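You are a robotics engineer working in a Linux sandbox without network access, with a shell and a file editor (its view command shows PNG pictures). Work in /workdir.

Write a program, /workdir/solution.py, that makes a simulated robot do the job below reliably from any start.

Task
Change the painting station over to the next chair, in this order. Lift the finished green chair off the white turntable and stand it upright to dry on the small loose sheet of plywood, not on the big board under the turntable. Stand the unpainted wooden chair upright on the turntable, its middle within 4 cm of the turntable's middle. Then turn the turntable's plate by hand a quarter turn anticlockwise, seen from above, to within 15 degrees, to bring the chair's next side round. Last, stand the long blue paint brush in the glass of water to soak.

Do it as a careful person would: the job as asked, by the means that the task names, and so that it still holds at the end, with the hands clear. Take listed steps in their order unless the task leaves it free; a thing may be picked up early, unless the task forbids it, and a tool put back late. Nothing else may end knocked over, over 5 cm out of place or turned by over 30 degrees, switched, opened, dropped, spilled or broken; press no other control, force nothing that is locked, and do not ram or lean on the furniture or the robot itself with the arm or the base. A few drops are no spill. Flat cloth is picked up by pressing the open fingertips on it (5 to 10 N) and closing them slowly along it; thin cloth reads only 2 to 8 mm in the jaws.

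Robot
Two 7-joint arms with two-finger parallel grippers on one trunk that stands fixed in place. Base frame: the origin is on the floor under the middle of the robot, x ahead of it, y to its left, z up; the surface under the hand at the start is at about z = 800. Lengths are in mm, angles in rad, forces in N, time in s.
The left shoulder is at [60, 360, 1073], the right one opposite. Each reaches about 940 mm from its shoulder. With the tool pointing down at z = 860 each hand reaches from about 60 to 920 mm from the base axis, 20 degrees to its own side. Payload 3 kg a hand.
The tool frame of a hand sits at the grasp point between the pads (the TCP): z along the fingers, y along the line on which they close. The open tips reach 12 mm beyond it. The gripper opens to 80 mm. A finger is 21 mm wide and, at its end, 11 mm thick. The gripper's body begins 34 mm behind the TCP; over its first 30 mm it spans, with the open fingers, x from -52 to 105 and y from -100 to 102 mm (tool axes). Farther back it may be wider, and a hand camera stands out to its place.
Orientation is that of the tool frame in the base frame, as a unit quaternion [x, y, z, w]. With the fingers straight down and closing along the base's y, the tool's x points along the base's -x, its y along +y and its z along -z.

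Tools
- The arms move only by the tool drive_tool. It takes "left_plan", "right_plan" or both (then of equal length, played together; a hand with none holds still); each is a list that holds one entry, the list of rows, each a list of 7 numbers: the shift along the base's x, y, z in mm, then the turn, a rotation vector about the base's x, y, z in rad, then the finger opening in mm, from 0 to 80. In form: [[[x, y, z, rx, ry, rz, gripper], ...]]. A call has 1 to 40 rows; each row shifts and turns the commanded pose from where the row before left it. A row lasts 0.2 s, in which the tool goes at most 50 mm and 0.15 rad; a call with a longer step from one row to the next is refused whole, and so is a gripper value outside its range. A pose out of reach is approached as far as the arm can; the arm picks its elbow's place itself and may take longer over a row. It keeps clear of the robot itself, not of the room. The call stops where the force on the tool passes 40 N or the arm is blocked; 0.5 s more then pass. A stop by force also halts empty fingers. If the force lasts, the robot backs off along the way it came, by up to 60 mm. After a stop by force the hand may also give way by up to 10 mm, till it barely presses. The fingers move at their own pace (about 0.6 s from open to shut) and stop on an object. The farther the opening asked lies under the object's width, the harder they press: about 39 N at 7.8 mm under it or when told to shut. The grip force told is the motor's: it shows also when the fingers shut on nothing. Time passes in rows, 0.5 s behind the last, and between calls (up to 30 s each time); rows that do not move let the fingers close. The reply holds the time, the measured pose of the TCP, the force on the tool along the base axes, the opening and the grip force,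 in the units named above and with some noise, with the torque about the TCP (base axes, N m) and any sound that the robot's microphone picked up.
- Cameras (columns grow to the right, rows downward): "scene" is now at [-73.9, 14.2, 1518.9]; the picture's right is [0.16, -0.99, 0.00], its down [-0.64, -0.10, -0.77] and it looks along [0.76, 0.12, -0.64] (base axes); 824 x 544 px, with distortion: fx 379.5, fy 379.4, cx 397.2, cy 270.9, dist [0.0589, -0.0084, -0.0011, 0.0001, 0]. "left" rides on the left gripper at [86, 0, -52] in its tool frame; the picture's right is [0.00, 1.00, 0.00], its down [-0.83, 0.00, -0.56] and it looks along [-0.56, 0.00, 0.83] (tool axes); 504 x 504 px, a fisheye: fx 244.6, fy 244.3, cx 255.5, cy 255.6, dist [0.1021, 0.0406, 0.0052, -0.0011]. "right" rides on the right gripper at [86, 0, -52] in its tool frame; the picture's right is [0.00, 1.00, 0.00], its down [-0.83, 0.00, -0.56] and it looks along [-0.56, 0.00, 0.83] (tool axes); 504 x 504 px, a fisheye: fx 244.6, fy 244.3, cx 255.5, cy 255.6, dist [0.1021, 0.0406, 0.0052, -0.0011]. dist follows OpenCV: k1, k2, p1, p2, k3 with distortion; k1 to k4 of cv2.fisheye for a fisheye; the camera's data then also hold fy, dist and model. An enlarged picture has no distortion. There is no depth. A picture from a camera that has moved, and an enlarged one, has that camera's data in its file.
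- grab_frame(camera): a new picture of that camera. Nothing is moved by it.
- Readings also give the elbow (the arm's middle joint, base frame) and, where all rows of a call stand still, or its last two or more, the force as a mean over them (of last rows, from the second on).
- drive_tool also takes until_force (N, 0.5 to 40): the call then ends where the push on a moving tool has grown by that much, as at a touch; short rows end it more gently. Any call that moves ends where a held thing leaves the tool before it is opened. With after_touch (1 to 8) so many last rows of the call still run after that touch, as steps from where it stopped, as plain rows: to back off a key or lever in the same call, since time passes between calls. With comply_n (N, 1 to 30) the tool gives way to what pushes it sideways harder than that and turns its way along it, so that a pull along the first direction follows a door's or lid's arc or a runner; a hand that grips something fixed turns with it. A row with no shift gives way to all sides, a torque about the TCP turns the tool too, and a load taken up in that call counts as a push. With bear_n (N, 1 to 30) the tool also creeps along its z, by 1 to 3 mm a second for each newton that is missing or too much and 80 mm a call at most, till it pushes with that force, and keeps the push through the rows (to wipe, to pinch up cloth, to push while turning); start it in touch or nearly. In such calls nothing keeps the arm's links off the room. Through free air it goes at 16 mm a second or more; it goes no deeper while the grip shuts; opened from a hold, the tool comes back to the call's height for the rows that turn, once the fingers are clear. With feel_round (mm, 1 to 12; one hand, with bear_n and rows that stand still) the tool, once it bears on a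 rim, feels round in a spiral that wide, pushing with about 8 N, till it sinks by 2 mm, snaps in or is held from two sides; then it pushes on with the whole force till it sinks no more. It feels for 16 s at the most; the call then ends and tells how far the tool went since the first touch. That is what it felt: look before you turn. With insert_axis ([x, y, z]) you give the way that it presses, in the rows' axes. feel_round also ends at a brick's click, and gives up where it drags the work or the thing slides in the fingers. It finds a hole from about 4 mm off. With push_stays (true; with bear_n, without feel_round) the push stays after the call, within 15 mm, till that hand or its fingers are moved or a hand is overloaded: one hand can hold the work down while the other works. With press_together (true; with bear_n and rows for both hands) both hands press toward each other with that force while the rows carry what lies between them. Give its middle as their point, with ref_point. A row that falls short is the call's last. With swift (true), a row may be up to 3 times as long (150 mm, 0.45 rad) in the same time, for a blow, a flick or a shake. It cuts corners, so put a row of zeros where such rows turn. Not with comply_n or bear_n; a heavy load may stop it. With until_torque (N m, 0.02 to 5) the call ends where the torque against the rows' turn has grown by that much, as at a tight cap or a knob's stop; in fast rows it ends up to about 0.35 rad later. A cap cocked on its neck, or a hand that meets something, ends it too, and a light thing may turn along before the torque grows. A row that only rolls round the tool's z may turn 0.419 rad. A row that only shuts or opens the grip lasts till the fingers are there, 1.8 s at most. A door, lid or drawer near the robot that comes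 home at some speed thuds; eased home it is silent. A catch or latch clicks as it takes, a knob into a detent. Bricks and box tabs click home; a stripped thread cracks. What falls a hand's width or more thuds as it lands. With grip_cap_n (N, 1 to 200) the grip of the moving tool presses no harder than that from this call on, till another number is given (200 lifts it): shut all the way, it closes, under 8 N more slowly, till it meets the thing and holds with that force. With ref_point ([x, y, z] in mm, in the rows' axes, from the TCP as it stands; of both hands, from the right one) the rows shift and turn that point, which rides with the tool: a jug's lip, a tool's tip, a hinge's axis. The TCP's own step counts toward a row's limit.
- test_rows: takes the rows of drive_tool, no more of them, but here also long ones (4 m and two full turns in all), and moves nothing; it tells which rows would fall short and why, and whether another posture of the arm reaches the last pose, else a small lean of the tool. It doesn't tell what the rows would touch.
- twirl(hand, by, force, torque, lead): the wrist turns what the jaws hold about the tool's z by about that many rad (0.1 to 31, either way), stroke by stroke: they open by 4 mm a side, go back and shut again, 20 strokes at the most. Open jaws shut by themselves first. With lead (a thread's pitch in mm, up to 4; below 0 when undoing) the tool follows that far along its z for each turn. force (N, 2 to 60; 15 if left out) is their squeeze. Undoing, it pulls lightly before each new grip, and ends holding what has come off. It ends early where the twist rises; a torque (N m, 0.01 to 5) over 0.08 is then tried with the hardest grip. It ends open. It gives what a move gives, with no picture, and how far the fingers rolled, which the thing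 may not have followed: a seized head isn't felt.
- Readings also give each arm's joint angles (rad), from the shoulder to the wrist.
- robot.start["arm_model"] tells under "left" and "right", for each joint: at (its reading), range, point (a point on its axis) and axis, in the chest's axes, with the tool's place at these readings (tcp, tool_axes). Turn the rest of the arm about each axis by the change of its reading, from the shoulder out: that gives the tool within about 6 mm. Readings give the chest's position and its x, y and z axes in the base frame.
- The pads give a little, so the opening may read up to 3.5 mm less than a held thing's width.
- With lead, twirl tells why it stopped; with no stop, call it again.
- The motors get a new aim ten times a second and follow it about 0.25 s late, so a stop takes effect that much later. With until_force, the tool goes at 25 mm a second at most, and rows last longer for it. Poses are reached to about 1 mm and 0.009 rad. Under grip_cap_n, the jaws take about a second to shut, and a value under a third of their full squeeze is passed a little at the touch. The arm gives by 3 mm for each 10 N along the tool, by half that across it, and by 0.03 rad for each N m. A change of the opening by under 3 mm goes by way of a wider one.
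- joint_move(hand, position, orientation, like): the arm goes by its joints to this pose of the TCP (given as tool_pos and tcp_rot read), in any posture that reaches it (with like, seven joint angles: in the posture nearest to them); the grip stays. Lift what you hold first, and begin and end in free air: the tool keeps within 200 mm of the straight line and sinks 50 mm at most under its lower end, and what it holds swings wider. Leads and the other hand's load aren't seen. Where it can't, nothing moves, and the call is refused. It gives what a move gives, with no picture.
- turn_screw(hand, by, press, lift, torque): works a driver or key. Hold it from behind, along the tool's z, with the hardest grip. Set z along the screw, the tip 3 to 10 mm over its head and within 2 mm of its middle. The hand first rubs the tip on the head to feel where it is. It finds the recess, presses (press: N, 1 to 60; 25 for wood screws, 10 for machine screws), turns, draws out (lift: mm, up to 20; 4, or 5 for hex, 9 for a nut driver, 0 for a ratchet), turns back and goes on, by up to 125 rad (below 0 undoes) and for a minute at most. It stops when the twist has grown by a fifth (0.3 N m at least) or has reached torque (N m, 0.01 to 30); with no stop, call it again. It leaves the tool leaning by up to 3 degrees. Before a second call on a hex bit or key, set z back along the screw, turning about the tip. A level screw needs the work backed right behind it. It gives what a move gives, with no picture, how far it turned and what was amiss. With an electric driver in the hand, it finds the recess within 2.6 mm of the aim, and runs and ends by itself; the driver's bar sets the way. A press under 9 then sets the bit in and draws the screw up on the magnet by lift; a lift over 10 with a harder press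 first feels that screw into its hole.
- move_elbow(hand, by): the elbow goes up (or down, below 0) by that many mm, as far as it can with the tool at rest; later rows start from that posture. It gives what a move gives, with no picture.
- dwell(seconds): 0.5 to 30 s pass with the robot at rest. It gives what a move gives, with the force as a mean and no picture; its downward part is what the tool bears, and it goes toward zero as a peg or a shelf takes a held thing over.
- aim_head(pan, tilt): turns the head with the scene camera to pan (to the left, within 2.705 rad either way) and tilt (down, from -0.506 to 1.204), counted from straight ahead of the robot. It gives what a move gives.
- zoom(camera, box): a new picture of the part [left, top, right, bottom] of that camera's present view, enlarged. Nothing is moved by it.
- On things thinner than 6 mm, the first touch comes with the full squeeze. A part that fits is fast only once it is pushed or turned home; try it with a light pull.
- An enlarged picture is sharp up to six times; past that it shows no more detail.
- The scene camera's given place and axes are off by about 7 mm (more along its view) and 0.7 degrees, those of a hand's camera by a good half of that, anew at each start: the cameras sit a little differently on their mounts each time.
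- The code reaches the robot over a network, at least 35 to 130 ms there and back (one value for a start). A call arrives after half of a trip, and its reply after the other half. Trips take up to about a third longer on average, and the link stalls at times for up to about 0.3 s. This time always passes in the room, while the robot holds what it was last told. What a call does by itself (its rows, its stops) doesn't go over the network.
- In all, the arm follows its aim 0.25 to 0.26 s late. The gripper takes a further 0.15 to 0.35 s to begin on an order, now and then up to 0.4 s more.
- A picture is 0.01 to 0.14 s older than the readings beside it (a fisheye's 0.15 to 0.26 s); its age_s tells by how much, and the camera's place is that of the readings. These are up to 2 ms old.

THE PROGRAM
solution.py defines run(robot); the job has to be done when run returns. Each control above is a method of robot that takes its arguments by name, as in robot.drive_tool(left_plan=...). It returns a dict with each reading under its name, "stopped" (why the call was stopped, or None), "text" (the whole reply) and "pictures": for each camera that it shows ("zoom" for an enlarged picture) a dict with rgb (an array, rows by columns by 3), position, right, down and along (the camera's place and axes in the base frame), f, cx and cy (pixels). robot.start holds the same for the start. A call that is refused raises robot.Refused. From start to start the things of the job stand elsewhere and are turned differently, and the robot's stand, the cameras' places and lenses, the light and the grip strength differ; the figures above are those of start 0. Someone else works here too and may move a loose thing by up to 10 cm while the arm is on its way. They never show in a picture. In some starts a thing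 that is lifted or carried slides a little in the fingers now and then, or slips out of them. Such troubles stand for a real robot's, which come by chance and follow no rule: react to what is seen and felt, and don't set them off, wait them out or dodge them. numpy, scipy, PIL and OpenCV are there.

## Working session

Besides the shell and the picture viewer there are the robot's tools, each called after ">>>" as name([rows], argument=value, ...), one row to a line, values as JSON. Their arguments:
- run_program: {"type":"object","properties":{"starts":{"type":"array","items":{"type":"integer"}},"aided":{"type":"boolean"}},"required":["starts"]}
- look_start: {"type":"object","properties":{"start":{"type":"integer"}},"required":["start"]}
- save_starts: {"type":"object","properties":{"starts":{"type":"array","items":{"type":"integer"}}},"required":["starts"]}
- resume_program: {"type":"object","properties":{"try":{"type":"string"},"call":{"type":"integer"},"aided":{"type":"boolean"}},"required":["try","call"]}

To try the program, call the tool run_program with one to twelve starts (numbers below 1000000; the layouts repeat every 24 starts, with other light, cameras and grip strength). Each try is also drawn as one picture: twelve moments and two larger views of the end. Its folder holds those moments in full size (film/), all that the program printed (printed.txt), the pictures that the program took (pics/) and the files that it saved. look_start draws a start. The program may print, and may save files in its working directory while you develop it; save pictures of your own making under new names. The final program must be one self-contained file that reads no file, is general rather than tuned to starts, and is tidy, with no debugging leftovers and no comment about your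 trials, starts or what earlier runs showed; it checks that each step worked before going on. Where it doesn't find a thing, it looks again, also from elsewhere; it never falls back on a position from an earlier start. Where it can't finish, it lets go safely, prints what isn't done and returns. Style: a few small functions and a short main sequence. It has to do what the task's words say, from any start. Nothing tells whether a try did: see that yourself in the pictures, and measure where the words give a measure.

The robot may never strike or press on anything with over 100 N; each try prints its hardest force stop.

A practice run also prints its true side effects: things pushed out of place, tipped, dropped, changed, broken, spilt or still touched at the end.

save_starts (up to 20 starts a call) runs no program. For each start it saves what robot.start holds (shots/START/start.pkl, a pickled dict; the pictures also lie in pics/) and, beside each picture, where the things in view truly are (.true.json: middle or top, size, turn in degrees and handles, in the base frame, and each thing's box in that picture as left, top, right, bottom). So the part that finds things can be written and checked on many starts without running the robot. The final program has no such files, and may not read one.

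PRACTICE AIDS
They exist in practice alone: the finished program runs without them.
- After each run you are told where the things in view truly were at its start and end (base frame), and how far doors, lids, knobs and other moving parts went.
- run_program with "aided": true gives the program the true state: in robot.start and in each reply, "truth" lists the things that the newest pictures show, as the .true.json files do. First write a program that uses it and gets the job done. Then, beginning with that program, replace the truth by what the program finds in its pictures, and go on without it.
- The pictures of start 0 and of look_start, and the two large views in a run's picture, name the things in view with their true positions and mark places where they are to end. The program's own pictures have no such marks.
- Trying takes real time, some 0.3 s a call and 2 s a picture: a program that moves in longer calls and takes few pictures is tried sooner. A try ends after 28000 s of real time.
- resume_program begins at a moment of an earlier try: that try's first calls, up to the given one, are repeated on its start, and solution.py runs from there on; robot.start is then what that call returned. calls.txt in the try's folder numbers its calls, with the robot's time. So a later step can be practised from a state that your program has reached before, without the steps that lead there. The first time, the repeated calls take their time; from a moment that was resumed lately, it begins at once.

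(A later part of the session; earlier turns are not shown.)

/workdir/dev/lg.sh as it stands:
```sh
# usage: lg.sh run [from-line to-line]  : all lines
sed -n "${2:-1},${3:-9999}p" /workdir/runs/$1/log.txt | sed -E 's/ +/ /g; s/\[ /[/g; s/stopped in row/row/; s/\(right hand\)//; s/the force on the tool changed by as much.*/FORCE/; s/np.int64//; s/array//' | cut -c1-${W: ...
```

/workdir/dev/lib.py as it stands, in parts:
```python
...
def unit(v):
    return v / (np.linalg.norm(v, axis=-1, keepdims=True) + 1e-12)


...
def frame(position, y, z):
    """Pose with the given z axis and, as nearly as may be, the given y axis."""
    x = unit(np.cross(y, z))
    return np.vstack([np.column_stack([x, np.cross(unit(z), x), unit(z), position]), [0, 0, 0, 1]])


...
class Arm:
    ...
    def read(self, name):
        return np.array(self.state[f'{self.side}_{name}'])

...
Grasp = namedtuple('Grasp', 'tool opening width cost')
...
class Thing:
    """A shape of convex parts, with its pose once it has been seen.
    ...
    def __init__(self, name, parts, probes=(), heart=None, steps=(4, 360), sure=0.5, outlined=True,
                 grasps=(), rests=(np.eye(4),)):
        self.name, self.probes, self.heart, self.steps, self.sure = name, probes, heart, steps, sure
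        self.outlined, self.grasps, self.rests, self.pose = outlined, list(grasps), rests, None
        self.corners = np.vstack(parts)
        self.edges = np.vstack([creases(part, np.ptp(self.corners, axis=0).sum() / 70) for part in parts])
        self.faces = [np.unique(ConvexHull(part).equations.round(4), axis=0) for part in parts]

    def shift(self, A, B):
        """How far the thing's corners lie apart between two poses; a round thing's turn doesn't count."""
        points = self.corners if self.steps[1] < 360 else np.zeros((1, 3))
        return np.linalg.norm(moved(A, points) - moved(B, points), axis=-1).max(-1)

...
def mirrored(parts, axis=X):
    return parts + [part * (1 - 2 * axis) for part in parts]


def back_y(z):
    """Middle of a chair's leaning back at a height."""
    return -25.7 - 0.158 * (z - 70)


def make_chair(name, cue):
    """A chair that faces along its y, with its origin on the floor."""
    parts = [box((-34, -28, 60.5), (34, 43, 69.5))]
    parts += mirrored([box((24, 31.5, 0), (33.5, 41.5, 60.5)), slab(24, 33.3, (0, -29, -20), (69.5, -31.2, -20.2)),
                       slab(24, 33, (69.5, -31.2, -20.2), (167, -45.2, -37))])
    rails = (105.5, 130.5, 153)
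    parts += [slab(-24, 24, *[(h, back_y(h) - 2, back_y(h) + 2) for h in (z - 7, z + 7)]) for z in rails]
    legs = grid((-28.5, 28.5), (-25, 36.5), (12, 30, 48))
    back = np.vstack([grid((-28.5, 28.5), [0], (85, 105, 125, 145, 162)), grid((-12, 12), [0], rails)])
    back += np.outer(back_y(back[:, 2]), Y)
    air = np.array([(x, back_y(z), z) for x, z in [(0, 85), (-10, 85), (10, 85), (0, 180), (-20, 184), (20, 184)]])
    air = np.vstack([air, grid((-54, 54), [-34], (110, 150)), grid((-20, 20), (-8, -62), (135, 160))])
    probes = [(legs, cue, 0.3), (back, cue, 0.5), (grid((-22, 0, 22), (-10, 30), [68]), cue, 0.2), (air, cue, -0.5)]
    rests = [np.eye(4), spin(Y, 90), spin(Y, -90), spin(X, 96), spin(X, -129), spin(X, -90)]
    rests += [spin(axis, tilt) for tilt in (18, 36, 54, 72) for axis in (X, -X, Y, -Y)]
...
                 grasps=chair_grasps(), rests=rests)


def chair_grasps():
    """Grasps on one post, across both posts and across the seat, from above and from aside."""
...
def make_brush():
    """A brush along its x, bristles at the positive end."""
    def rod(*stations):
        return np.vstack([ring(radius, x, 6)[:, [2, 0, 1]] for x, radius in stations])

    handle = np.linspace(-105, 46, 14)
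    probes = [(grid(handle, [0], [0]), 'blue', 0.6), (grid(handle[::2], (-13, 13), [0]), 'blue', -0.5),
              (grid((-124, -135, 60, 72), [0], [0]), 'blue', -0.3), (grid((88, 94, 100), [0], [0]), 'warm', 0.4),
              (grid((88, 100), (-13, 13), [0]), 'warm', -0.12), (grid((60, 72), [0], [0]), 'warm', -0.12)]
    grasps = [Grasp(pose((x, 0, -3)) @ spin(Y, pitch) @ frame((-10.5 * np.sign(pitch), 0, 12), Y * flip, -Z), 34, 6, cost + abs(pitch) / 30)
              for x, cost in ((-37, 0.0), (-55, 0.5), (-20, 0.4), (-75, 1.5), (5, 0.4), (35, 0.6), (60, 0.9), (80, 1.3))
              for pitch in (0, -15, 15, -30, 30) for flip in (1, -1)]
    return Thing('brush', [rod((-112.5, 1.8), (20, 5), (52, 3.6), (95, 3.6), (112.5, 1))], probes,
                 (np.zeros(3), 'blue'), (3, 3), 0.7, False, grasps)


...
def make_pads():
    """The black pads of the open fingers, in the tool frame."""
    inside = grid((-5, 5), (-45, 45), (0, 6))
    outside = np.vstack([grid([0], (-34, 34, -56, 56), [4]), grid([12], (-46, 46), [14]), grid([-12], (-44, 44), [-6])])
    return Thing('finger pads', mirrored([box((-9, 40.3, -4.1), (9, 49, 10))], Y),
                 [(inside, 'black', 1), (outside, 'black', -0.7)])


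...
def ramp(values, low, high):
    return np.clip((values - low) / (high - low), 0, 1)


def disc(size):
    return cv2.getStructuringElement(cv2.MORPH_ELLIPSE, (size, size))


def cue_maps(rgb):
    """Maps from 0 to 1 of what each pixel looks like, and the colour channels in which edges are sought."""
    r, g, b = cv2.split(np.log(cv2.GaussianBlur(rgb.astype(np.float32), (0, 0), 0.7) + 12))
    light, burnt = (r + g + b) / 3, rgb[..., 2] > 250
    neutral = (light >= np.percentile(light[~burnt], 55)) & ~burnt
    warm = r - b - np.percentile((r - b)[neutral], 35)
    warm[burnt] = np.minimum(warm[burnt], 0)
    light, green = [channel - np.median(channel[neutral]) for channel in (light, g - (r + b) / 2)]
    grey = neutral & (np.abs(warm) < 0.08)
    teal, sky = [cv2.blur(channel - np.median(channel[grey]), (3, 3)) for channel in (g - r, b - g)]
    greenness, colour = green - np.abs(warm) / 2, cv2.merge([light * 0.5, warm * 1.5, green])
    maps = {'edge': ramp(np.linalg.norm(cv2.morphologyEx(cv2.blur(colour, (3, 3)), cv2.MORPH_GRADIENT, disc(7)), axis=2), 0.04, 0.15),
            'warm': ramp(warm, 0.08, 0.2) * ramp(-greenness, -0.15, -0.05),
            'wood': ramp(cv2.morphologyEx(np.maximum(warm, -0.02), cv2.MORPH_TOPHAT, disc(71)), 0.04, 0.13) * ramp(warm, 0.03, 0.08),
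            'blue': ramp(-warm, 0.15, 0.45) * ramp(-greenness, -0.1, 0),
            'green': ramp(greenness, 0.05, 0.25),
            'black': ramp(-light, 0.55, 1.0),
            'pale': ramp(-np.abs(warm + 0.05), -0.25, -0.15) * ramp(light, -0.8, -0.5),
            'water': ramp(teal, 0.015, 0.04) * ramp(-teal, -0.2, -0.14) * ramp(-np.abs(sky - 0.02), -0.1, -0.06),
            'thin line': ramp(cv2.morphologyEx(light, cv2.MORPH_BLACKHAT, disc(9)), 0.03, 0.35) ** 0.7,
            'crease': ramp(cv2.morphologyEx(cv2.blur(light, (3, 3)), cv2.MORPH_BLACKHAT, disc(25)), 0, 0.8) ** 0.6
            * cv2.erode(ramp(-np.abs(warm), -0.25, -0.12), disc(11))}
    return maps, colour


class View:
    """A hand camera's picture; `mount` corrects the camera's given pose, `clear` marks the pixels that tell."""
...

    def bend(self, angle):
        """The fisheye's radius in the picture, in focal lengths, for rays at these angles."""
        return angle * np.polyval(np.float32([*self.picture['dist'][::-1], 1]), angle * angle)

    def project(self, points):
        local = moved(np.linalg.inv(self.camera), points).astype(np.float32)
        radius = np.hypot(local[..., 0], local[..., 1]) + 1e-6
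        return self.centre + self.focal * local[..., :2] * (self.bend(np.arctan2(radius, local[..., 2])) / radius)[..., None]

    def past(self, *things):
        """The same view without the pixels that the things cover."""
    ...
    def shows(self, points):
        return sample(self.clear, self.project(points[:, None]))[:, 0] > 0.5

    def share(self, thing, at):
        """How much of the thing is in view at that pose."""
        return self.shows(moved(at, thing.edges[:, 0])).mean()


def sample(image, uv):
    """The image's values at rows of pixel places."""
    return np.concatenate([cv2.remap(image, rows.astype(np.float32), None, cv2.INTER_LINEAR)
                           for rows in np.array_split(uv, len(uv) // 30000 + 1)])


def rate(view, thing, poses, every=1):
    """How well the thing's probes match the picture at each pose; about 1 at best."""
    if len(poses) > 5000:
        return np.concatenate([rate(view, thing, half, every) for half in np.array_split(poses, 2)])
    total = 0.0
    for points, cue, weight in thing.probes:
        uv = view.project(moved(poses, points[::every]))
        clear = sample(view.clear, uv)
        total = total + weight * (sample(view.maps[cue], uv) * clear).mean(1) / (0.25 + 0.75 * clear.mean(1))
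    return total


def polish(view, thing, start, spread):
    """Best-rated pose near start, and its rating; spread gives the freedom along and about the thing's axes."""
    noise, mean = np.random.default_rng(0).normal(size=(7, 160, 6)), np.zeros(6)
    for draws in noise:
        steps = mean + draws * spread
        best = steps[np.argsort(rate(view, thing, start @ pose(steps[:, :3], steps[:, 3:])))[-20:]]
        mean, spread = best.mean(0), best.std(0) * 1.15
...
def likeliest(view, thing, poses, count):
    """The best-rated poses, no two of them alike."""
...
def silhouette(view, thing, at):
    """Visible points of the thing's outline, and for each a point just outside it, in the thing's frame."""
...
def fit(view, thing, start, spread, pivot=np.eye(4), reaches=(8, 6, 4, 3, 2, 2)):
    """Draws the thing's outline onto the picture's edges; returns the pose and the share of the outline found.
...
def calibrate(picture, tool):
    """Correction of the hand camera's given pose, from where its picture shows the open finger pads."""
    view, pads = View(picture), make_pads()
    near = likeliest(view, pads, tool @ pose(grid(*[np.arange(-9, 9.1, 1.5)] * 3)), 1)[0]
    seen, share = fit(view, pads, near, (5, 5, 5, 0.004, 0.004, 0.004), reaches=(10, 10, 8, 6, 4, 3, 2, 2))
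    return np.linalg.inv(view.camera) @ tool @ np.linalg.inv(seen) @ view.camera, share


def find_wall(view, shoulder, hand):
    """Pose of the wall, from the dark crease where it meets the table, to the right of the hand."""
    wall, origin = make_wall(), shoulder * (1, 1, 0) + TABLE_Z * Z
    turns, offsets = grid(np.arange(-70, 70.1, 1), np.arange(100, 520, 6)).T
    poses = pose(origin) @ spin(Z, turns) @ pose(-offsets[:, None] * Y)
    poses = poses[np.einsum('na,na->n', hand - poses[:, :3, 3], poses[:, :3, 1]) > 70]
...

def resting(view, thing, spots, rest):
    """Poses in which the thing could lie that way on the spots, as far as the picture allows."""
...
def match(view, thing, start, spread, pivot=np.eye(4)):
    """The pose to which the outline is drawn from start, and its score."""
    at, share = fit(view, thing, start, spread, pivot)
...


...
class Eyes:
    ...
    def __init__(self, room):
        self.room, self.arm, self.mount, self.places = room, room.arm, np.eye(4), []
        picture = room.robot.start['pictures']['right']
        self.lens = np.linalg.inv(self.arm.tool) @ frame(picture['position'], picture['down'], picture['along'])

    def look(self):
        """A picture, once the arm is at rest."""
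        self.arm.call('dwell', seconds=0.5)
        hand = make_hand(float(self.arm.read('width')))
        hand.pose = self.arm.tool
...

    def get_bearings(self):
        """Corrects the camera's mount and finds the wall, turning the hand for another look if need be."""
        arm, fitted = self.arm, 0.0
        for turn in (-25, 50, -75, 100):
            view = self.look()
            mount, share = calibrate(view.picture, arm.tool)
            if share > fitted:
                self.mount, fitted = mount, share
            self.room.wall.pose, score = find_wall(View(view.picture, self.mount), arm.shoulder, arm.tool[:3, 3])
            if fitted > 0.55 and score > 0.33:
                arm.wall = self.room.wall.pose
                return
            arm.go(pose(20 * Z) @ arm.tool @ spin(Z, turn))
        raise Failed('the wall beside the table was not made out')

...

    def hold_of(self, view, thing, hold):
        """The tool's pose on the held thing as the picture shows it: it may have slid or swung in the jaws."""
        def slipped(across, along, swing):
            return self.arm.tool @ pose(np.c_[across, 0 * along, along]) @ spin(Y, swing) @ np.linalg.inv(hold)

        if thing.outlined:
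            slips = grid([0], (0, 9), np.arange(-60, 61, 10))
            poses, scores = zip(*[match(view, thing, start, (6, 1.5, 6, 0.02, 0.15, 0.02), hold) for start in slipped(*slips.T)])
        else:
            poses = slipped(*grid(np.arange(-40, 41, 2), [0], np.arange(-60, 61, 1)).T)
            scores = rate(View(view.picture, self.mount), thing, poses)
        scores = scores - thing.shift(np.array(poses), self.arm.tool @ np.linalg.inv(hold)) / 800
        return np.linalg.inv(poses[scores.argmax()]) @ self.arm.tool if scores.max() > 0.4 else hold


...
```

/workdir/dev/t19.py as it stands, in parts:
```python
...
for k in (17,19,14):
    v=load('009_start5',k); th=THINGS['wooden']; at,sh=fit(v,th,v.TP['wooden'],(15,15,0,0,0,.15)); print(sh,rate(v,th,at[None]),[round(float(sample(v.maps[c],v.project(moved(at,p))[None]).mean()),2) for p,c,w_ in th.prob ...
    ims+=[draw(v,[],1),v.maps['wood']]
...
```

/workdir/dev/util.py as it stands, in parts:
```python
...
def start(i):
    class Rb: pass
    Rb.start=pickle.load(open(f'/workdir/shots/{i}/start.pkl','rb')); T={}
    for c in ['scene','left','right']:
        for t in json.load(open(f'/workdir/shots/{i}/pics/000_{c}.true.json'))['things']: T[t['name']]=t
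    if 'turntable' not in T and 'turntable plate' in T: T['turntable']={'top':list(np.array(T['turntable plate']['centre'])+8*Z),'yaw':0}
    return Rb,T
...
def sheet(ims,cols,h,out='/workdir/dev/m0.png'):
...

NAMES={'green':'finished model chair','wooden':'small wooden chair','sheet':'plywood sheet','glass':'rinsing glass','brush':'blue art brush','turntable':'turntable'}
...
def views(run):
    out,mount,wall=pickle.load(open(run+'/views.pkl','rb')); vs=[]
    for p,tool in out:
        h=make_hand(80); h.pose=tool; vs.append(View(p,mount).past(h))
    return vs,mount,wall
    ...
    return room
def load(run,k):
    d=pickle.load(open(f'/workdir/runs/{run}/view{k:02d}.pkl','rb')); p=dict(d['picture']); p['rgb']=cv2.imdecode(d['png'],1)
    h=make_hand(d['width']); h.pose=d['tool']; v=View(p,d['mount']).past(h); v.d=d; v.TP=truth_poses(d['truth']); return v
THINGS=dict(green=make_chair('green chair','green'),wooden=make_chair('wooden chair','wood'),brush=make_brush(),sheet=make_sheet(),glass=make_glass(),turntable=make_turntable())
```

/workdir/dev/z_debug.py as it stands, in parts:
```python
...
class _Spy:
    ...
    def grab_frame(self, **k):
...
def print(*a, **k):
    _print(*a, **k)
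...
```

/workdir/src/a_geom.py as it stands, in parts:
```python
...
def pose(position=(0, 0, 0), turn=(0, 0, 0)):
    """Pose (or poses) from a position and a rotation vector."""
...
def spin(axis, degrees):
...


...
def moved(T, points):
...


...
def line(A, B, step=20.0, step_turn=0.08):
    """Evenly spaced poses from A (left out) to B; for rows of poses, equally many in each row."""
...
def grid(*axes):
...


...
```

```bash
cd /workdir; W=150 sh dev/lg.sh 009_start2 | grep -v ' #[0-9]* \(joint\)' | awk '/Done: turn the/{f=1} f' | grep -v 'track' | head -42; grep -B1 'hold brush' runs/009_start{1,2,10}/log.txt | grep VIEW | cut -c1-60
```

```text
[478] SAY Done: turn the plate a quarter turn
[478] PLAN brush to glass None
[482] PLAN brush to wall ((64), 6, ([53. , 0. , 11.3]), 'z', [-0.26, 0.04, -0.97])
[501] #91 VIEW 16 q [-0.28, -0.44, 0.03, 2.45, -0.01, 1.4, -0.09]
[506] #92 drive r t 236.1 [406. -455.3 882.7] F [0.3 -0.4 -0.2] w 34.3 
[510] #94 VIEW 17 q [-0.28, -0.07, 0.02, 2.68, -0.03, 0.79, -0.07]
[515] #95 drive r t 241.5 [389.9 -454.8 827. ] F [-0.7 -1. -0.1] w 34.3 {'until_force': 3.5} 
[519] #96 drive r t 245.0 [390.4 -452.7 814.5] F [-0.4 0.3 0.1] w 34.3 {'until_force': 2.5} row 13 : FORCE
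[519] #97 drive r t 245.7 [390.3 -452.9 815.4] F [0. -0.2 -0.8] w 34.3 
[524] #98 drive r t 248.3 [390.4 -453. 815.3] F [0.2 -0.1 0.2] w 6.6 
[524] pick ok
[527] #99 drive r t 250.7 [389.7 -453.4 872.7] F [-1.2 0.3 0.3] w 0.0 row 8 : the held thing left the tool; the commanded pose is now the measured one
[527] put RAISED Failed('the hand was stopped: row 8 : the held thing left the tool; the commanded pose is now the measured one')
[527] SAY Trying again: the hand was stopped: row 8 : the held thing left the tool; the commanded pose is now the measured one
[531] #100 drive r t 252.9 [390.2 -454.3 1083.9] F [0.3 0.1 -0.2] w 0.0 
[533] #101 drive r t 255.5 [390. -454. 1084.3] F [0. 0.2 0. ] w 80.1 
[540] #104 VIEW 18 q [0.37, -0.61, 0.11, 2.56, -0.43, 1.55, 0.1]
[540] search brush 150 0.98 [339.5 -445.5 804.3] yaw -10.9 tilt 0.0 TRUE [334.0, -447.0, 805.0] yaw -10.0 tilt 18
[541] PLAN brush to glass None
[543] PLAN brush to wall ((54), 6, ([28. , 0. , 11.3]), 'z', [-0.25, 0.05, -0.97])
[554] #107 VIEW 19 q [-0.28, -0.49, 0.01, 2.49, -0.02, 1.41, -0.08]
[561] #108 drive r t 269.4 [383.9 -455.3 883. ] F [-0.9 -0.1 0.6] w 33.7 
[565] #110 VIEW 20 q [-0.28, -0.13, -0.0, 2.74, -0.03, 0.78, -0.08]
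[572] #111 drive r t 274.8 [364.1 -452.1 827.5] F [-0.4 0. 0.2] w 33.7 {'until_force': 3.5} 
[576] #112 drive r t 278.1 [364.5 -452.4 814.3] F [0.3 0.3 0. ] w 33.7 {'until_force': 2.5} row 13 : FORCE
[577] #113 drive r t 278.8 [364.7 -452.2 815.5] F [0.4 0. 0.4] w 33.7 
[581] #114 drive r t 281.0 [364.1 -451.9 815.3] F [0.3 -1.3 -0.5] w 7.9 
[581] pick ok
[586] #115 drive r t 283.4 [364.1 -452.7 885.2] F [0.3 0.3 -0.4] w 7.9 
[597] #116 drive r t 290.3 [469.7 -235.5 884.9] F [1. -0.4 0.5] w 7.9 
[601] #118 VIEW 21 q [0.08, -0.01, 0.22, 2.68, -0.6, 0.42, -1.51]
[602] hold brush shift 7.4 [486.4 -251.6 871.9] yaw 134.9 tilt 2.0 TRUE [491.0, -257.0, 875.0] yaw 135.0 tilt 17 assumed [489.5 -254.6 873.9] yaw 134.
[605] #119 drive r t 293.3 [471. -236.2 884.9] F [-1. 0.1 0.3] w 7.9 
[612] #120 drive r t 296.9 [471.2 -236.1 828.2] F [0.1 1. 0.6] w 7.9 {'until_force': 3.0} 
[618] #121 drive r t 300.1 [470.8 -236.1 815. ] F [-0.1 0.5 0. ] w 7.9 {'until_force': 2.0} row 13 : FORCE
[622] #122 drive r t 302.5 [470.8 -236.2 815. ] F [0.3 0. 0.4] w 33.9 
[624] #123 drive r t 304.4 [456. -222.1 881.5] F [0.4 -1.1 0.3] w 33.9 
[626] #124 drive r t 306.4 [456.7 -222.5 1085.4] F [0. -0.6 -0.1] w 33.9 
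[626] put ok
[630] #125 drive r t 309.0 [456.8 -222.6 1085.3] F [0.1 -0.2 -0.2] w 79.9 
[637] #128 VIEW 22 q [0.13, -0.44, -0.05, 2.48, 0.13, 1.09, -1.55]
[637] search brush 150 0.98 [489.6 -252.1 804.3] yaw 134.9 tilt 0.0 TRUE [493.0, -258.0, 805.0] yaw 136.0 tilt 18
runs/009_start1/log.txt-[ 699] #126 VIEW 27 q [0.57, 0.22, 0
runs/009_start1/log.txt-[ 826] #150 VIEW 31 q [0.49, 0.27, 0
runs/009_start2/log.txt-[ 601] #118 VIEW 21 q [0.08, -0.01, 
runs/009_start2/log.txt-[ 707] #142 VIEW 25 q [0.05, 0.06, 0
runs/009_start10/log.txt-[ 476] #95 VIEW 16 q [-0.85, 0.17, 
```

```bash
cd /workdir/dev; cat > t22.py <<'E'
from util import *
xs=np.arange(-106,112,8.)
print(' '.join('%4d'%x for x in xs))
for run,k in (('008_start4',18),('009_start1',31),('009_start1',27),('009_start2',25),('009_start10',16),('009_start3',22),('009_start3',15),('008_start4',17),('009_start3',21),('009_start2',17)):
    v=load(run,k); t=v.d['truth']['blue art brush']; tilt=t['tilt'] if t['tilt']>40 else 0
    at=pose(t['centre'])@spin(Z,t['yaw'])@spin(Y,tilt); w=View(v.picture,v.d['mount'])
    ys=np.arange(-9,9.01,.1); row=[]
    for x in xs:
        P=moved(at,grid([x],ys,[0]))
        if not v.shows(P).all(): row.append('   .'); continue
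        prof=sample(w.colour,w.project(P)[None])[0]; s=np.linalg.norm(prof[4:]-prof[:-4],axis=1); y=ys[2:-2]
        c=sample(w.maps['blue'] if x<55 else w.maps['warm'],w.project(P)[None])[0]
        if c.sum()<3: row.append('   -'); continue
        m=c@ys/c.sum(); a=y[np.argmax(s*(y<m-.8))]; b=y[np.argmax(s*(y>m+.8))]; row.append('%4.1f'%((b-a)/2))
    print(' '.join(row), (np.linalg.inv(v.d['tool'])@at)[:3,3])
E
python3 t22.py
```

```text
-106  -98  -90  -82  -74  -66  -58  -50  -42  -34  -26  -18  -10   -2    6   14   22   30   38   46   54   62   70   78   86   94  102  110
 1.4  1.6  1.8  2.4  2.2  3.0  3.2    .    .    .    .    .    .    .    .    .    .    .    .    .    .    .    .    .    .    .    .    . [-31.78  -0.2    7.4 ]
 1.3  1.6  2.2  2.9  2.7  2.4  2.6    .    .    .    .    .    .    .    .    .    .    .    .    .    .    .    .    .    .    .    .    . [-33.88  -0.11   7.44]
   .    .  1.5  1.7  2.0  2.1  2.1  2.6  2.8  2.7  2.9  3.1  3.1  3.5  3.5  3.7  3.9  3.7  3.5  3.1    -    .    .    .    .    .    .    . [60.06  0.16 46.88]
 1.3  1.6  1.9  2.1  2.6  3.3  2.9    .    .    .    .    .    .    .    .    .    .    .    .    .    .    .    .    .    .    .    .    . [-34.13   0.17   8.17]
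   .    .    .    .    .    .    .    .    .    .    .    .    .  3.4  3.6  3.9  4.0  4.4  4.1  3.7    -  7.6  3.3  2.5  2.6  3.0  2.1    . [19.01 -0.35 15.7 ]
 1.8  3.1  2.1  2.6  3.0  2.7  2.6    .    .    .    .    .    .    .    .    .    .    .    .    .    .    .    .    .    .    .    .    . [-30.26  -0.23   8.47]
 1.3  1.5  1.8  2.0  2.4    .    .    .    .    .    .    .    .    .    .    .    .    .    .    .    .    .    .    .    .    .    .    . [-53.35   0.6  -17.87]
 1.1  1.6  1.7  2.0  2.1  2.3  2.5  2.9  2.6  2.8  3.1  3.1  3.4  3.3  3.5  3.6  4.0  4.2  3.6  3.7  3.3    -    -    -  2.3  2.6  1.8  1.0 [-29.93   2.05  77.76]
 1.4  1.4  1.7  1.2  2.5  1.6  1.7  1.6  2.0  2.1  1.8  1.9  3.3  3.3  3.4  3.5  4.0  4.2  3.3  3.2  2.7    -    -    -    -  3.1  2.4  1.6 [-29.06  -1.52  78.56]
   .    .  1.8  1.1  2.4  2.7  2.7  2.9  3.3  3.3  3.3  3.4  3.6  3.8  3.8  3.9  4.2  4.1  3.6  3.3  3.2    -    -    -  3.1  3.0  2.1  1.2 [50.44 -1.2  93.91]
```

```bash
cd /workdir; python3 - <<'E'
p='src/d_vision.py'; s=open(p).read()
a=s.index('def cue_maps('); b=s.index('    def bend(')
s=s[:a]+'''def log_channels(rgb):
    return cv2.split(np.log(cv2.GaussianBlur(rgb.astype(np.float32), (0, 0), 0.7) + 12))


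def colour_cast(rgb):
    """How much redder than blue the picture's white things look."""
    r, g, b = [channel[rgb[..., 2] <= 250] for channel in log_channels(rgb)]
    return float(np.percentile((r - b)[r + g + b >= np.percentile(r + g + b, 55)], 35))


def grain(colour):
    """The way in which edges run near each pixel: cosine and sine of twice their angle, faded where they are weak."""
    dx, dy = [cv2.Sobel(colour, cv2.CV_32F, *order, scale=0.125) for order in ((1, 0), (0, 1))]
    xx, yy, xy = [cv2.GaussianBlur((a * b).sum(2), (0, 0), 2) for a, b in ((dx, dx), (dy, dy), (dx, dy))]
    return cv2.merge([yy - xx, -2 * xy]) / (xx + yy + 0.012 ** 2)[..., None]


def cue_maps(rgb, cast):
    """Maps from 0 to 1 of what each pixel looks like, and the colour channels in which edges are sought."""
    r, g, b = log_channels(rgb)
    light, warm = (r + g + b) / 3, r - b - cast
    warm = np.where(rgb[..., 2] > 250, np.minimum(warm, 0), np.where(rgb[..., 0] > 252, 1.5, 1) * warm).astype(np.float32)
    white = np.abs(warm) < 0.08
    white &= light >= np.percentile(light[white], 30)
    light, green, teal, sky = [channel - np.median(channel[white]) for channel in
                               (light, g - (r + b) / 2, cv2.blur(g - r, (3, 3)), cv2.blur(b - g, (3, 3)))]
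    greenness, colour = green - np.abs(warm) / 2, cv2.merge([light * 0.5, warm * 1.5, green])
    change = np.linalg.norm(cv2.morphologyEx(cv2.blur(colour, (3, 3)), cv2.MORPH_GRADIENT, disc(7)), axis=2)
    maps = {'edge': ramp(change, 0.04, 0.15),
            'warm': ramp(warm, 0.08, 0.2) * ramp(-greenness, -0.15, -0.05),
            'wood': ramp(warm, 0.05, 0.13) * ramp(-greenness, -0.15, -0.05),
            'blue': ramp(-warm, 0.15, 0.45) * ramp(-greenness, -0.1, 0),
            'green': ramp(greenness, 0.05, 0.25),
            'black': ramp(-light, 0.55, 1.0),
            'pale': ramp(-np.abs(warm + 0.05), -0.25, -0.15) * ramp(light, -0.8, -0.5),
            'water': ramp(teal, 0.015, 0.04) * ramp(-teal, -0.2, -0.14) * ramp(-np.abs(sky - 0.02), -0.1, -0.06),
            'thin line': ramp(cv2.morphologyEx(light, cv2.MORPH_BLACKHAT, disc(9)), 0.03, 0.35) ** 0.7,
            'crease': ramp(cv2.morphologyEx(cv2.blur(light, (3, 3)), cv2.MORPH_BLACKHAT, disc(25)), 0, 0.8) ** 0.6
            * cv2.erode(ramp(-np.abs(warm), -0.25, -0.12), disc(11)),
            'grain': grain(colour)}
    return maps, colour


class View:
    """A hand camera's picture; `mount` corrects the camera's given pose, `clear` marks the pixels that tell."""

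    def __init__(self, picture, cast, mount=np.eye(4)):
        self.maps, self.colour = cue_maps(picture['rgb'], cast)
        self.picture, self.camera = picture, frame(picture['position'], picture['down'], picture['along']) @ mount
        self.centre, self.focal = np.float32([[picture['cx'], picture['cy']], [picture['f'], picture['fy']]])
        size = self.colour.shape[:2]
        off = np.abs(np.indices(size).T / size - 0.5).T
        self.clear = np.float32((off.max(0) < 0.488) & (np.hypot(*off) < 0.56))

'''+s[b:]
s=s.replace("""clear.mean(1))
    return total
""","""clear.mean(1))
    if len(thing.bars):
        a, b = np.moveaxis(view.project(moved(poses, thing.bars.reshape(-1, 3))).reshape(len(poses), -1, 2, 2), 2, 0)
        dx, dy = np.moveaxis(b - a, -1, 0)
        way = np.stack([dx * dx - dy * dy, 2 * dx * dy], -1) / (dx * dx + dy * dy + 30)[..., None]
        seen = sum(sample(view.maps['grain'], a + share * (b - a)) for share in ((0.5,) if every > 1 else (0.25, 0.75)))
        total = total + (seen * way).sum(2).mean(1) / (1 if every > 1 else 2) * BARW[0]
    return total
BARW=[1.0]
""")
s=s.replace("""    view, pads = View(picture), make_pads()""","""    view, pads = View(picture, colour_cast(picture['rgb'])), make_pads()""")
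open(p,'w').write(s)

p='src/c_things.py'; s=open(p).read()
s=s.replace("grasps=(), rests=(np.eye(4),)):","grasps=(), rests=(np.eye(4),), bars=()):").replace("self.outlined, self.grasps, self.rests, self.pose = outlined, list(grasps), rests, None","self.outlined, self.grasps, self.rests, self.bars, self.pose = outlined, list(grasps), rests, np.array(bars), None")
s=s.replace("""    return Thing(name, parts, probes, (np.array([0, 8, 67]), cue.replace('wood', 'warm')), (6, 10), 0.65,
                 grasps=chair_grasps(), rests=rests)""","""    bars = [[(28.5, back_y(z), z) for z in zs] for zs in ((72, 120), (120, 167))] + [[(34, -28, 65), (34, 43, 65)]]
    bars = mirrored([np.array(bar) for bar in bars + [[(28.5, y, 0), (28.5, y, 58)] for y in (-25, 36.5)]])
    bars += [[(-24, y, z), (24, y, z)] for y, z in [(43, 65), (-28, 65)] + [(back_y(z), z) for z in rails]]
    return Thing(name, parts, probes, (np.array([0, 8, 67]), cue.replace('wood', 'warm')), (6, 10), 0.65,
                 grasps=chair_grasps(), rests=rests, bars=bars)""")
a=s.index("    handle = np.linspace(-105"); b=s.index("    grasps = [Grasp(pose((x, 0, -3))")
s=s[:a]+'''    def on_axis(*xs):
        return grid(xs, [0], [0])

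    handle = np.linspace(-106, 51, 14)
    probes = [(on_axis(*handle), 'blue', 0.6), (grid(handle[::2], (-13, 13), [0]), 'blue', -0.5),
              (on_axis(-114, -120, -132, 59, 65, 75), 'blue', -0.3), (on_axis(92, 98, 104), 'warm', 0.4),
              (grid((90, 102), (-13, 13), [0]), 'warm', -0.12), (on_axis(62, 72, 82), 'warm', -0.12)]
'''+s[b:]
s=s.replace("rod((-112.5, 1.8), (20, 5), (52, 3.6), (95, 3.6), (112.5, 1))","rod((-111, 1.3), (-66, 2.4), (28, 4.1), (94, 2.8), (112.5, 0.8))")
open(p,'w').write(s)

p='src/g_eyes.py'; s=open(p).read()
s=s.replace("self.room, self.arm, self.mount, self.places = room, room.arm, np.eye(4), []","self.room, self.arm, self.mount, self.places, self.casts = room, room.arm, np.eye(4), [], []")
s=s.replace("""        return View(self.room.robot.grab_frame(camera='right')['pictures']['right'], self.mount).past(hand)""","""        picture = self.room.robot.grab_frame(camera='right')['pictures']['right']
        self.casts.append(colour_cast(picture['rgb']))
        usual = np.median(self.casts[:7])
        return View(picture, np.clip(self.casts[-1], usual - 0.02, usual + 0.02), self.mount).past(hand)""")
s=s.replace("find_wall(View(view.picture, self.mount),","find_wall(View(view.picture, self.casts[-1], self.mount),")
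a=s.index("    def hold_of(")
s=s[:a]+'''    def hold_of(self, view, chair, hold):
        """The tool's pose on the held chair as the picture shows it: it may have slid or swung in the jaws."""
        along, swing = grid((0, 9), np.arange(-60, 61, 10)).T
        starts = self.arm.tool @ pose(np.outer(along, Z)) @ spin(Y, swing) @ np.linalg.inv(hold)
        poses, scores = zip(*[match(view, chair, start, (6, 1.5, 6, 0.02, 0.15, 0.02), hold) for start in starts])
        scores = scores - chair.shift(np.array(poses), self.arm.tool @ np.linalg.inv(hold)) / 800
        return np.linalg.inv(poses[scores.argmax()]) @ self.arm.tool if scores.max() > 0.45 else hold
'''
open(p,'w').write(s)
p='dev/util.py'; s=open(p).read()
s=s.replace("vs.append(View(p,mount).past(h))","vs.append(View(p,np.clip(colour_cast(p['rgb']),u-.02,u+.02),mount).past(h))").replace("; vs=[]\n","; vs=[]; u=np.median([colour_cast(p['rgb']) for p,_ in out])\n")
s=s.replace("v=View(p,d['mount']).past(h)","u=usual(run); v=View(p,np.clip(colour_cast(p['rgb']),u-.02,u+.02),d['mount']).past(h)")
s=s.replace("def load(run,k):","""import functools
@functools.cache
def usual(run): return np.median([colour_cast(cv2.imdecode(pickle.load(open(f,'rb'))['png'],1)) for f in sorted(glob.glob(f'/workdir/runs/{run}/view*.pkl'))[:7]])
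def load(run,k):""")
open(p,'w').write(s)
E
sh dev/mk.sh; cd dev; cat > t23.py <<'E'
from util import *
import lib
n=sys.argv[1]; th=THINGS[n]; R=[]
runs=['008_start4']+['009_start%d'%i for i in (0,1,2,3,5,10)]
def feats(v,at):
    at,sh=fit(v,th,at,(15,15,0,0,0,.15)); p,o=silhouette(v,th,at)
    if len(p)<12: return at,np.zeros(5)
    uv=v.project(moved(at,p)); nn=v.project(moved(at,o))-uv; cue=v.maps[th.probes[0][1]]; k=np.maximum(1.5,2*np.linalg.norm(nn,axis=1,keepdims=True)); nn=unit(nn)*k
    lib.BARW[0]=0; r0=rate(v,th,at[None])[0]; lib.BARW[0]=1; r1=rate(v,th,at[None])[0]-r0
    return at,np.array([sh,sample(cue,(uv-nn)[None]).mean(),sample(cue,(uv+1.5*nn)[None]).mean(),r0,r1])
for run in runs:
    for k in range(1,len(glob.glob(f'../runs/{run}/view*.pkl'))):
        d=pickle.load(open(f'../runs/{run}/view{k:02d}.pkl','rb')); t=d['truth'].get(NAMES[n])
        if not t or t['tilt']>0 or t['centre'][2] not in (885,894,965): continue
        dist=np.linalg.norm(np.array(t['centre'])-d['picture']['position'])
        if dist>520: continue
        v=load(run,k); true=v.TP[n]
        if v.share(th,true)<.85: continue
        at,f=feats(v,true)
        ac=np.arange(-120,120,6.); spots=grid(ac,ac,[0])+true[:3,3]+(2,3,0); poses=resting(v,th,spots,np.eye(4))
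        if not len(poses): print('none',run,k); continue
        ranks=[];wrong=[]
        for w in (0,.5,1,2):
            lib.BARW[0]=w; c=likeliest(v,th,poses,10); e=[th.shift(x,at) for x in c]; ranks.append(next((i for i,x in enumerate(e) if x<17),99))
            if w in (0,1): wrong+=[x for x in c[:6]]
        W=[feats(v,x) for x in wrong]; W=[g for a,g in W if th.shift(a,at)>18]
        R.append((run,k,dist,ranks,f,np.array(W)))
pickle.dump(R,open(f'/tmp/R_{n}.pkl','wb'))
ranks=np.array([r[3] for r in R if r[2]>240]); print(n,len(ranks),'top1',(ranks<1).mean(0),'top3',(ranks<3).mean(0),'top8',(ranks<8).mean(0))
E
(OMP_NUM_THREADS=1 timeout 570 python3 t23.py wooden > /tmp/b1 2>&1 & OMP_NUM_THREADS=1 timeout 570 python3 t23.py green > /tmp/b2 2>&1; wait); cat /tmp/b1 /tmp/b2
```

```text
wooden 46 top1 [0.83 1.   1.   0.98] top3 [0.91 1.   1.   1.  ] top8 [0.96 1.   1.   1.  ]
green 24 top1 [0.79 0.92 0.92 0.88] top3 [0.92 0.92 0.92 0.92] top8 [0.92 0.92 0.92 0.92]
```

```bash
cd /workdir/dev; cat > t24.py <<'E'
import pickle,numpy as np
np.set_printoptions(suppress=True,precision=2,linewidth=200)
for n in ('wooden','green'):
    R=pickle.load(open(f'/tmp/R_{n}.pkl','rb'))
    print(n,[(r[0][4:],r[1],int(r[2]),r[3]) for r in R if r[3][2]>0])
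    T=np.array([r[4] for r in R]); W=np.vstack([r[5] for r in R if len(r[5])])
    print(' true min/p10/med',T.min(0),np.percentile(T,10,axis=0),np.median(T,0)); print(' wrong med/p95/max',np.median(W,0),np.percentile(W,95,axis=0),W.max(0))
    for w in ([.5,0,0,.5,0],[1,0,0,0,0],[.6,.4,-.2,0,0],[.7,.3,-.1,0,0],[.5,.3,-.1,0,.3],[.6,0,0,.3,.3],[.6,.4,0,0,0],[.6,.4,-.4,0,0]):
        t=T@w; m=np.array([(r[5]@w).max() if len(r[5]) else 0 for r in R]); print('  ',w,'true',np.sort(t)[:5],'wrong',np.sort(m)[-5:],'margin',np.sort(t-m)[:4])
E
python3 t24.py
```

```text
wooden [('start2', 12, 224, [99, 0, 1, 2])]
 true min/p10/med [0.59 0.48 0.   0.59 0.35] [0.7  0.76 0.03 0.67 0.4 ] [0.84 0.9  0.08 0.8  0.59]
 wrong med/p95/max [0.34 0.67 0.45 0.66 0.29] [0.56 0.91 0.73 0.75 0.53] [0.71 1.   0.88 0.84 0.63]
   [0.5, 0, 0, 0.5, 0] true [0.69 0.7  0.71 0.72 0.72] wrong [0.7  0.71 0.71 0.72 0.72] margin [0.03 0.06 0.06 0.07]
   [1, 0, 0, 0, 0] true [0.59 0.59 0.64 0.65 0.66] wrong [0.68 0.68 0.68 0.71 0.71] margin [0.08 0.1  0.17 0.18]
   [0.6, 0.4, -0.2, 0, 0] true [0.67 0.72 0.72 0.72 0.74] wrong [0.67 0.68 0.69 0.69 0.7 ] margin [0.09 0.14 0.14 0.15]
   [0.7, 0.3, -0.1, 0, 0] true [0.69 0.69 0.7  0.72 0.73] wrong [0.68 0.68 0.69 0.7  0.72] margin [0.09 0.12 0.16 0.17]
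   [0.5, 0.3, -0.1, 0, 0.3] true [0.68 0.69 0.71 0.71 0.72] wrong [0.66 0.67 0.67 0.69 0.69] margin [0.08 0.17 0.18 0.2 ]
   [0.6, 0, 0, 0.3, 0.3] true [0.7  0.7  0.74 0.74 0.75] wrong [0.74 0.75 0.76 0.78 0.78] margin [0.06 0.15 0.16 0.16]
   [0.6, 0.4, 0, 0, 0] true [0.69 0.74 0.74 0.75 0.75] wrong [0.7  0.71 0.72 0.73 0.76] margin [0.08 0.12 0.13 0.15]
   [0.6, 0.4, -0.4, 0, 0] true [0.66 0.67 0.7  0.7  0.7 ] wrong [0.65 0.65 0.66 0.66 0.67] margin [0.1  0.11 0.12 0.12]
green [('start1', 29, 501, [99, 99, 99, 99]), ('start10', 16, 426, [99, 99, 99, 99])]
 true min/p10/med [0.64 0.41 0.   0.57 0.44] [0.77 0.53 0.01 0.63 0.48] [0.88 0.72 0.02 0.73 0.62]
 wrong med/p95/max [0.39 0.52 0.27 0.59 0.31] [0.64 0.79 0.51 0.73 0.59] [0.88 0.9  0.65 0.79 0.78]
   [0.5, 0, 0, 0.5, 0] true [0.66 0.68 0.7  0.7  0.71] wrong [0.66 0.7  0.71 0.77 0.83] margin [0.01 0.04 0.09 0.09]
   [1, 0, 0, 0, 0] true [0.64 0.64 0.72 0.77 0.77] wrong [0.7  0.71 0.77 0.85 0.88] margin [0.01 0.02 0.03 0.06]
   [0.6, 0.4, -0.2, 0, 0] true [0.56 0.65 0.7  0.7  0.72] wrong [0.68 0.69 0.74 0.8  0.86] margin [0.02 0.02 0.03 0.1 ]
   [0.7, 0.3, -0.1, 0, 0] true [0.58 0.67 0.7  0.72 0.74] wrong [0.69 0.7  0.75 0.81 0.87] margin [0.02 0.02 0.02 0.07]
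   [0.5, 0.3, -0.1, 0, 0.3] true [0.63 0.67 0.71 0.72 0.74] wrong [0.72 0.74 0.75 0.83 0.93] margin [-0.    0.05  0.1   0.13]
   [0.6, 0, 0, 0.3, 0.3] true [0.77 0.77 0.79 0.8  0.81] wrong [0.77 0.78 0.83 0.9  1.  ] margin [-0.01  0.06  0.16  0.17]
   [0.6, 0.4, 0, 0, 0] true [0.56 0.66 0.7  0.71 0.72] wrong [0.72 0.72 0.77 0.81 0.89] margin [-0.    0.01  0.02  0.05]
   [0.6, 0.4, -0.4, 0, 0] true [0.56 0.65 0.69 0.7  0.7 ] wrong [0.63 0.67 0.71 0.79 0.84] margin [0.03 0.03 0.04 0.13]
```

```bash
cd /workdir/dev; cat > t25.py <<'E'
from util import *
S={}
for run in ('008_start4','009_start1','009_start5'):
  T={}
  for f in sorted(glob.glob(f'../runs/{run}/view*.pkl')):
    for n,t in pickle.load(open(f,'rb'))['truth'].items(): T.setdefault(n,t)
  c=np.array(T['turntable plate']['centre'])*(1,1,0)
  for n,t in T.items(): S.setdefault(n,[]).append(((np.array(t.get('centre',t.get('top')))-c).astype(int).tolist(),t.get('size')))
for n,l in S.items():
    if n not in NAMES.values(): print(n,l[0],[x[0] for x in l[1:] if np.abs(np.array(x[0])-l[0][0]).max()>2])
ims=[]
for run,k,c,z in (('008_start4',4,(974,-391),812),('009_start5',17,(923,-391),812),('008_start4',1,(974,-391),812)):
    v=load(run,k); g=grid(np.arange(-400,300,1.),np.arange(-220,700,1.),[z])+(*c,0)
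    uv=v.project(g).reshape(700,920,2); im=cv2.remap(v.picture['rgb'],uv,None,cv2.INTER_LINEAR)
    for a in range(0,700,100): cv2.line(im,(0,a),(920,a),(255,255,0),1); cv2.putText(im,str(a-400),(0,a+12),0,.4,(255,0,0))
    for a in range(20,920,100): cv2.line(im,(a,0),(a,700),(255,255,0),1); cv2.putText(im,str(a-220),(a,690),0,.4,(255,0,0))
    ims.append(im)
sheet(ims[:2],2,700)
E
python3 t25.py
```

```text
turntable plate ([0, 0, 872], None) []
teach arm upper link ([-61, 449, 927], None) []
lid of the green paint ([-354, 636, 845], [52.0, 51.0, 12.0]) []
lid of the blue paint ([-274, 636, 845], [52.0, 51.0, 12.0]) []
teach arm fore link ([-70, 424, 890], None) []
lid of the red paint ([-194, 636, 845], [52.0, 51.0, 12.0]) []
pot of green paint ([-354, 636, 823], [48.0, 48.0, 47.0]) []
pot of blue paint ([-274, 636, 823], [48.0, 48.0, 47.0]) []
teach arm swivel ([-37, 474, 884], None) []
teach arm hand ([-75, 440, 838], None) []
servo lead ([148, 120, 811], None) []
grey elbow wire ([-69, 435, 946], None) []
pot of red paint ([-194, 636, 823], [48.0, 48.0, 47.0]) []
stirring stick ([-144, 586, 802], [120.0, 10.0, 4.0]) []
red elbow wire ([-67, 439, 947], None) []
turntable knob ([160, 337, 840], None) []
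grey signal wire ([-1, 428, 863], None) []
yellow signal wire ([-4, 432, 868], None) []
green elbow wire ([-66, 440, 941], None) []
yellow play button ([130, 368, 839], None) []
model table ([-313, 866, 850], [118.0, 82.0, 101.0]) []
silver base wire ([8, 408, 822], None) []
green base wire ([8, 408, 818], None) []
power switch ([104, 396, 845], None) []
```

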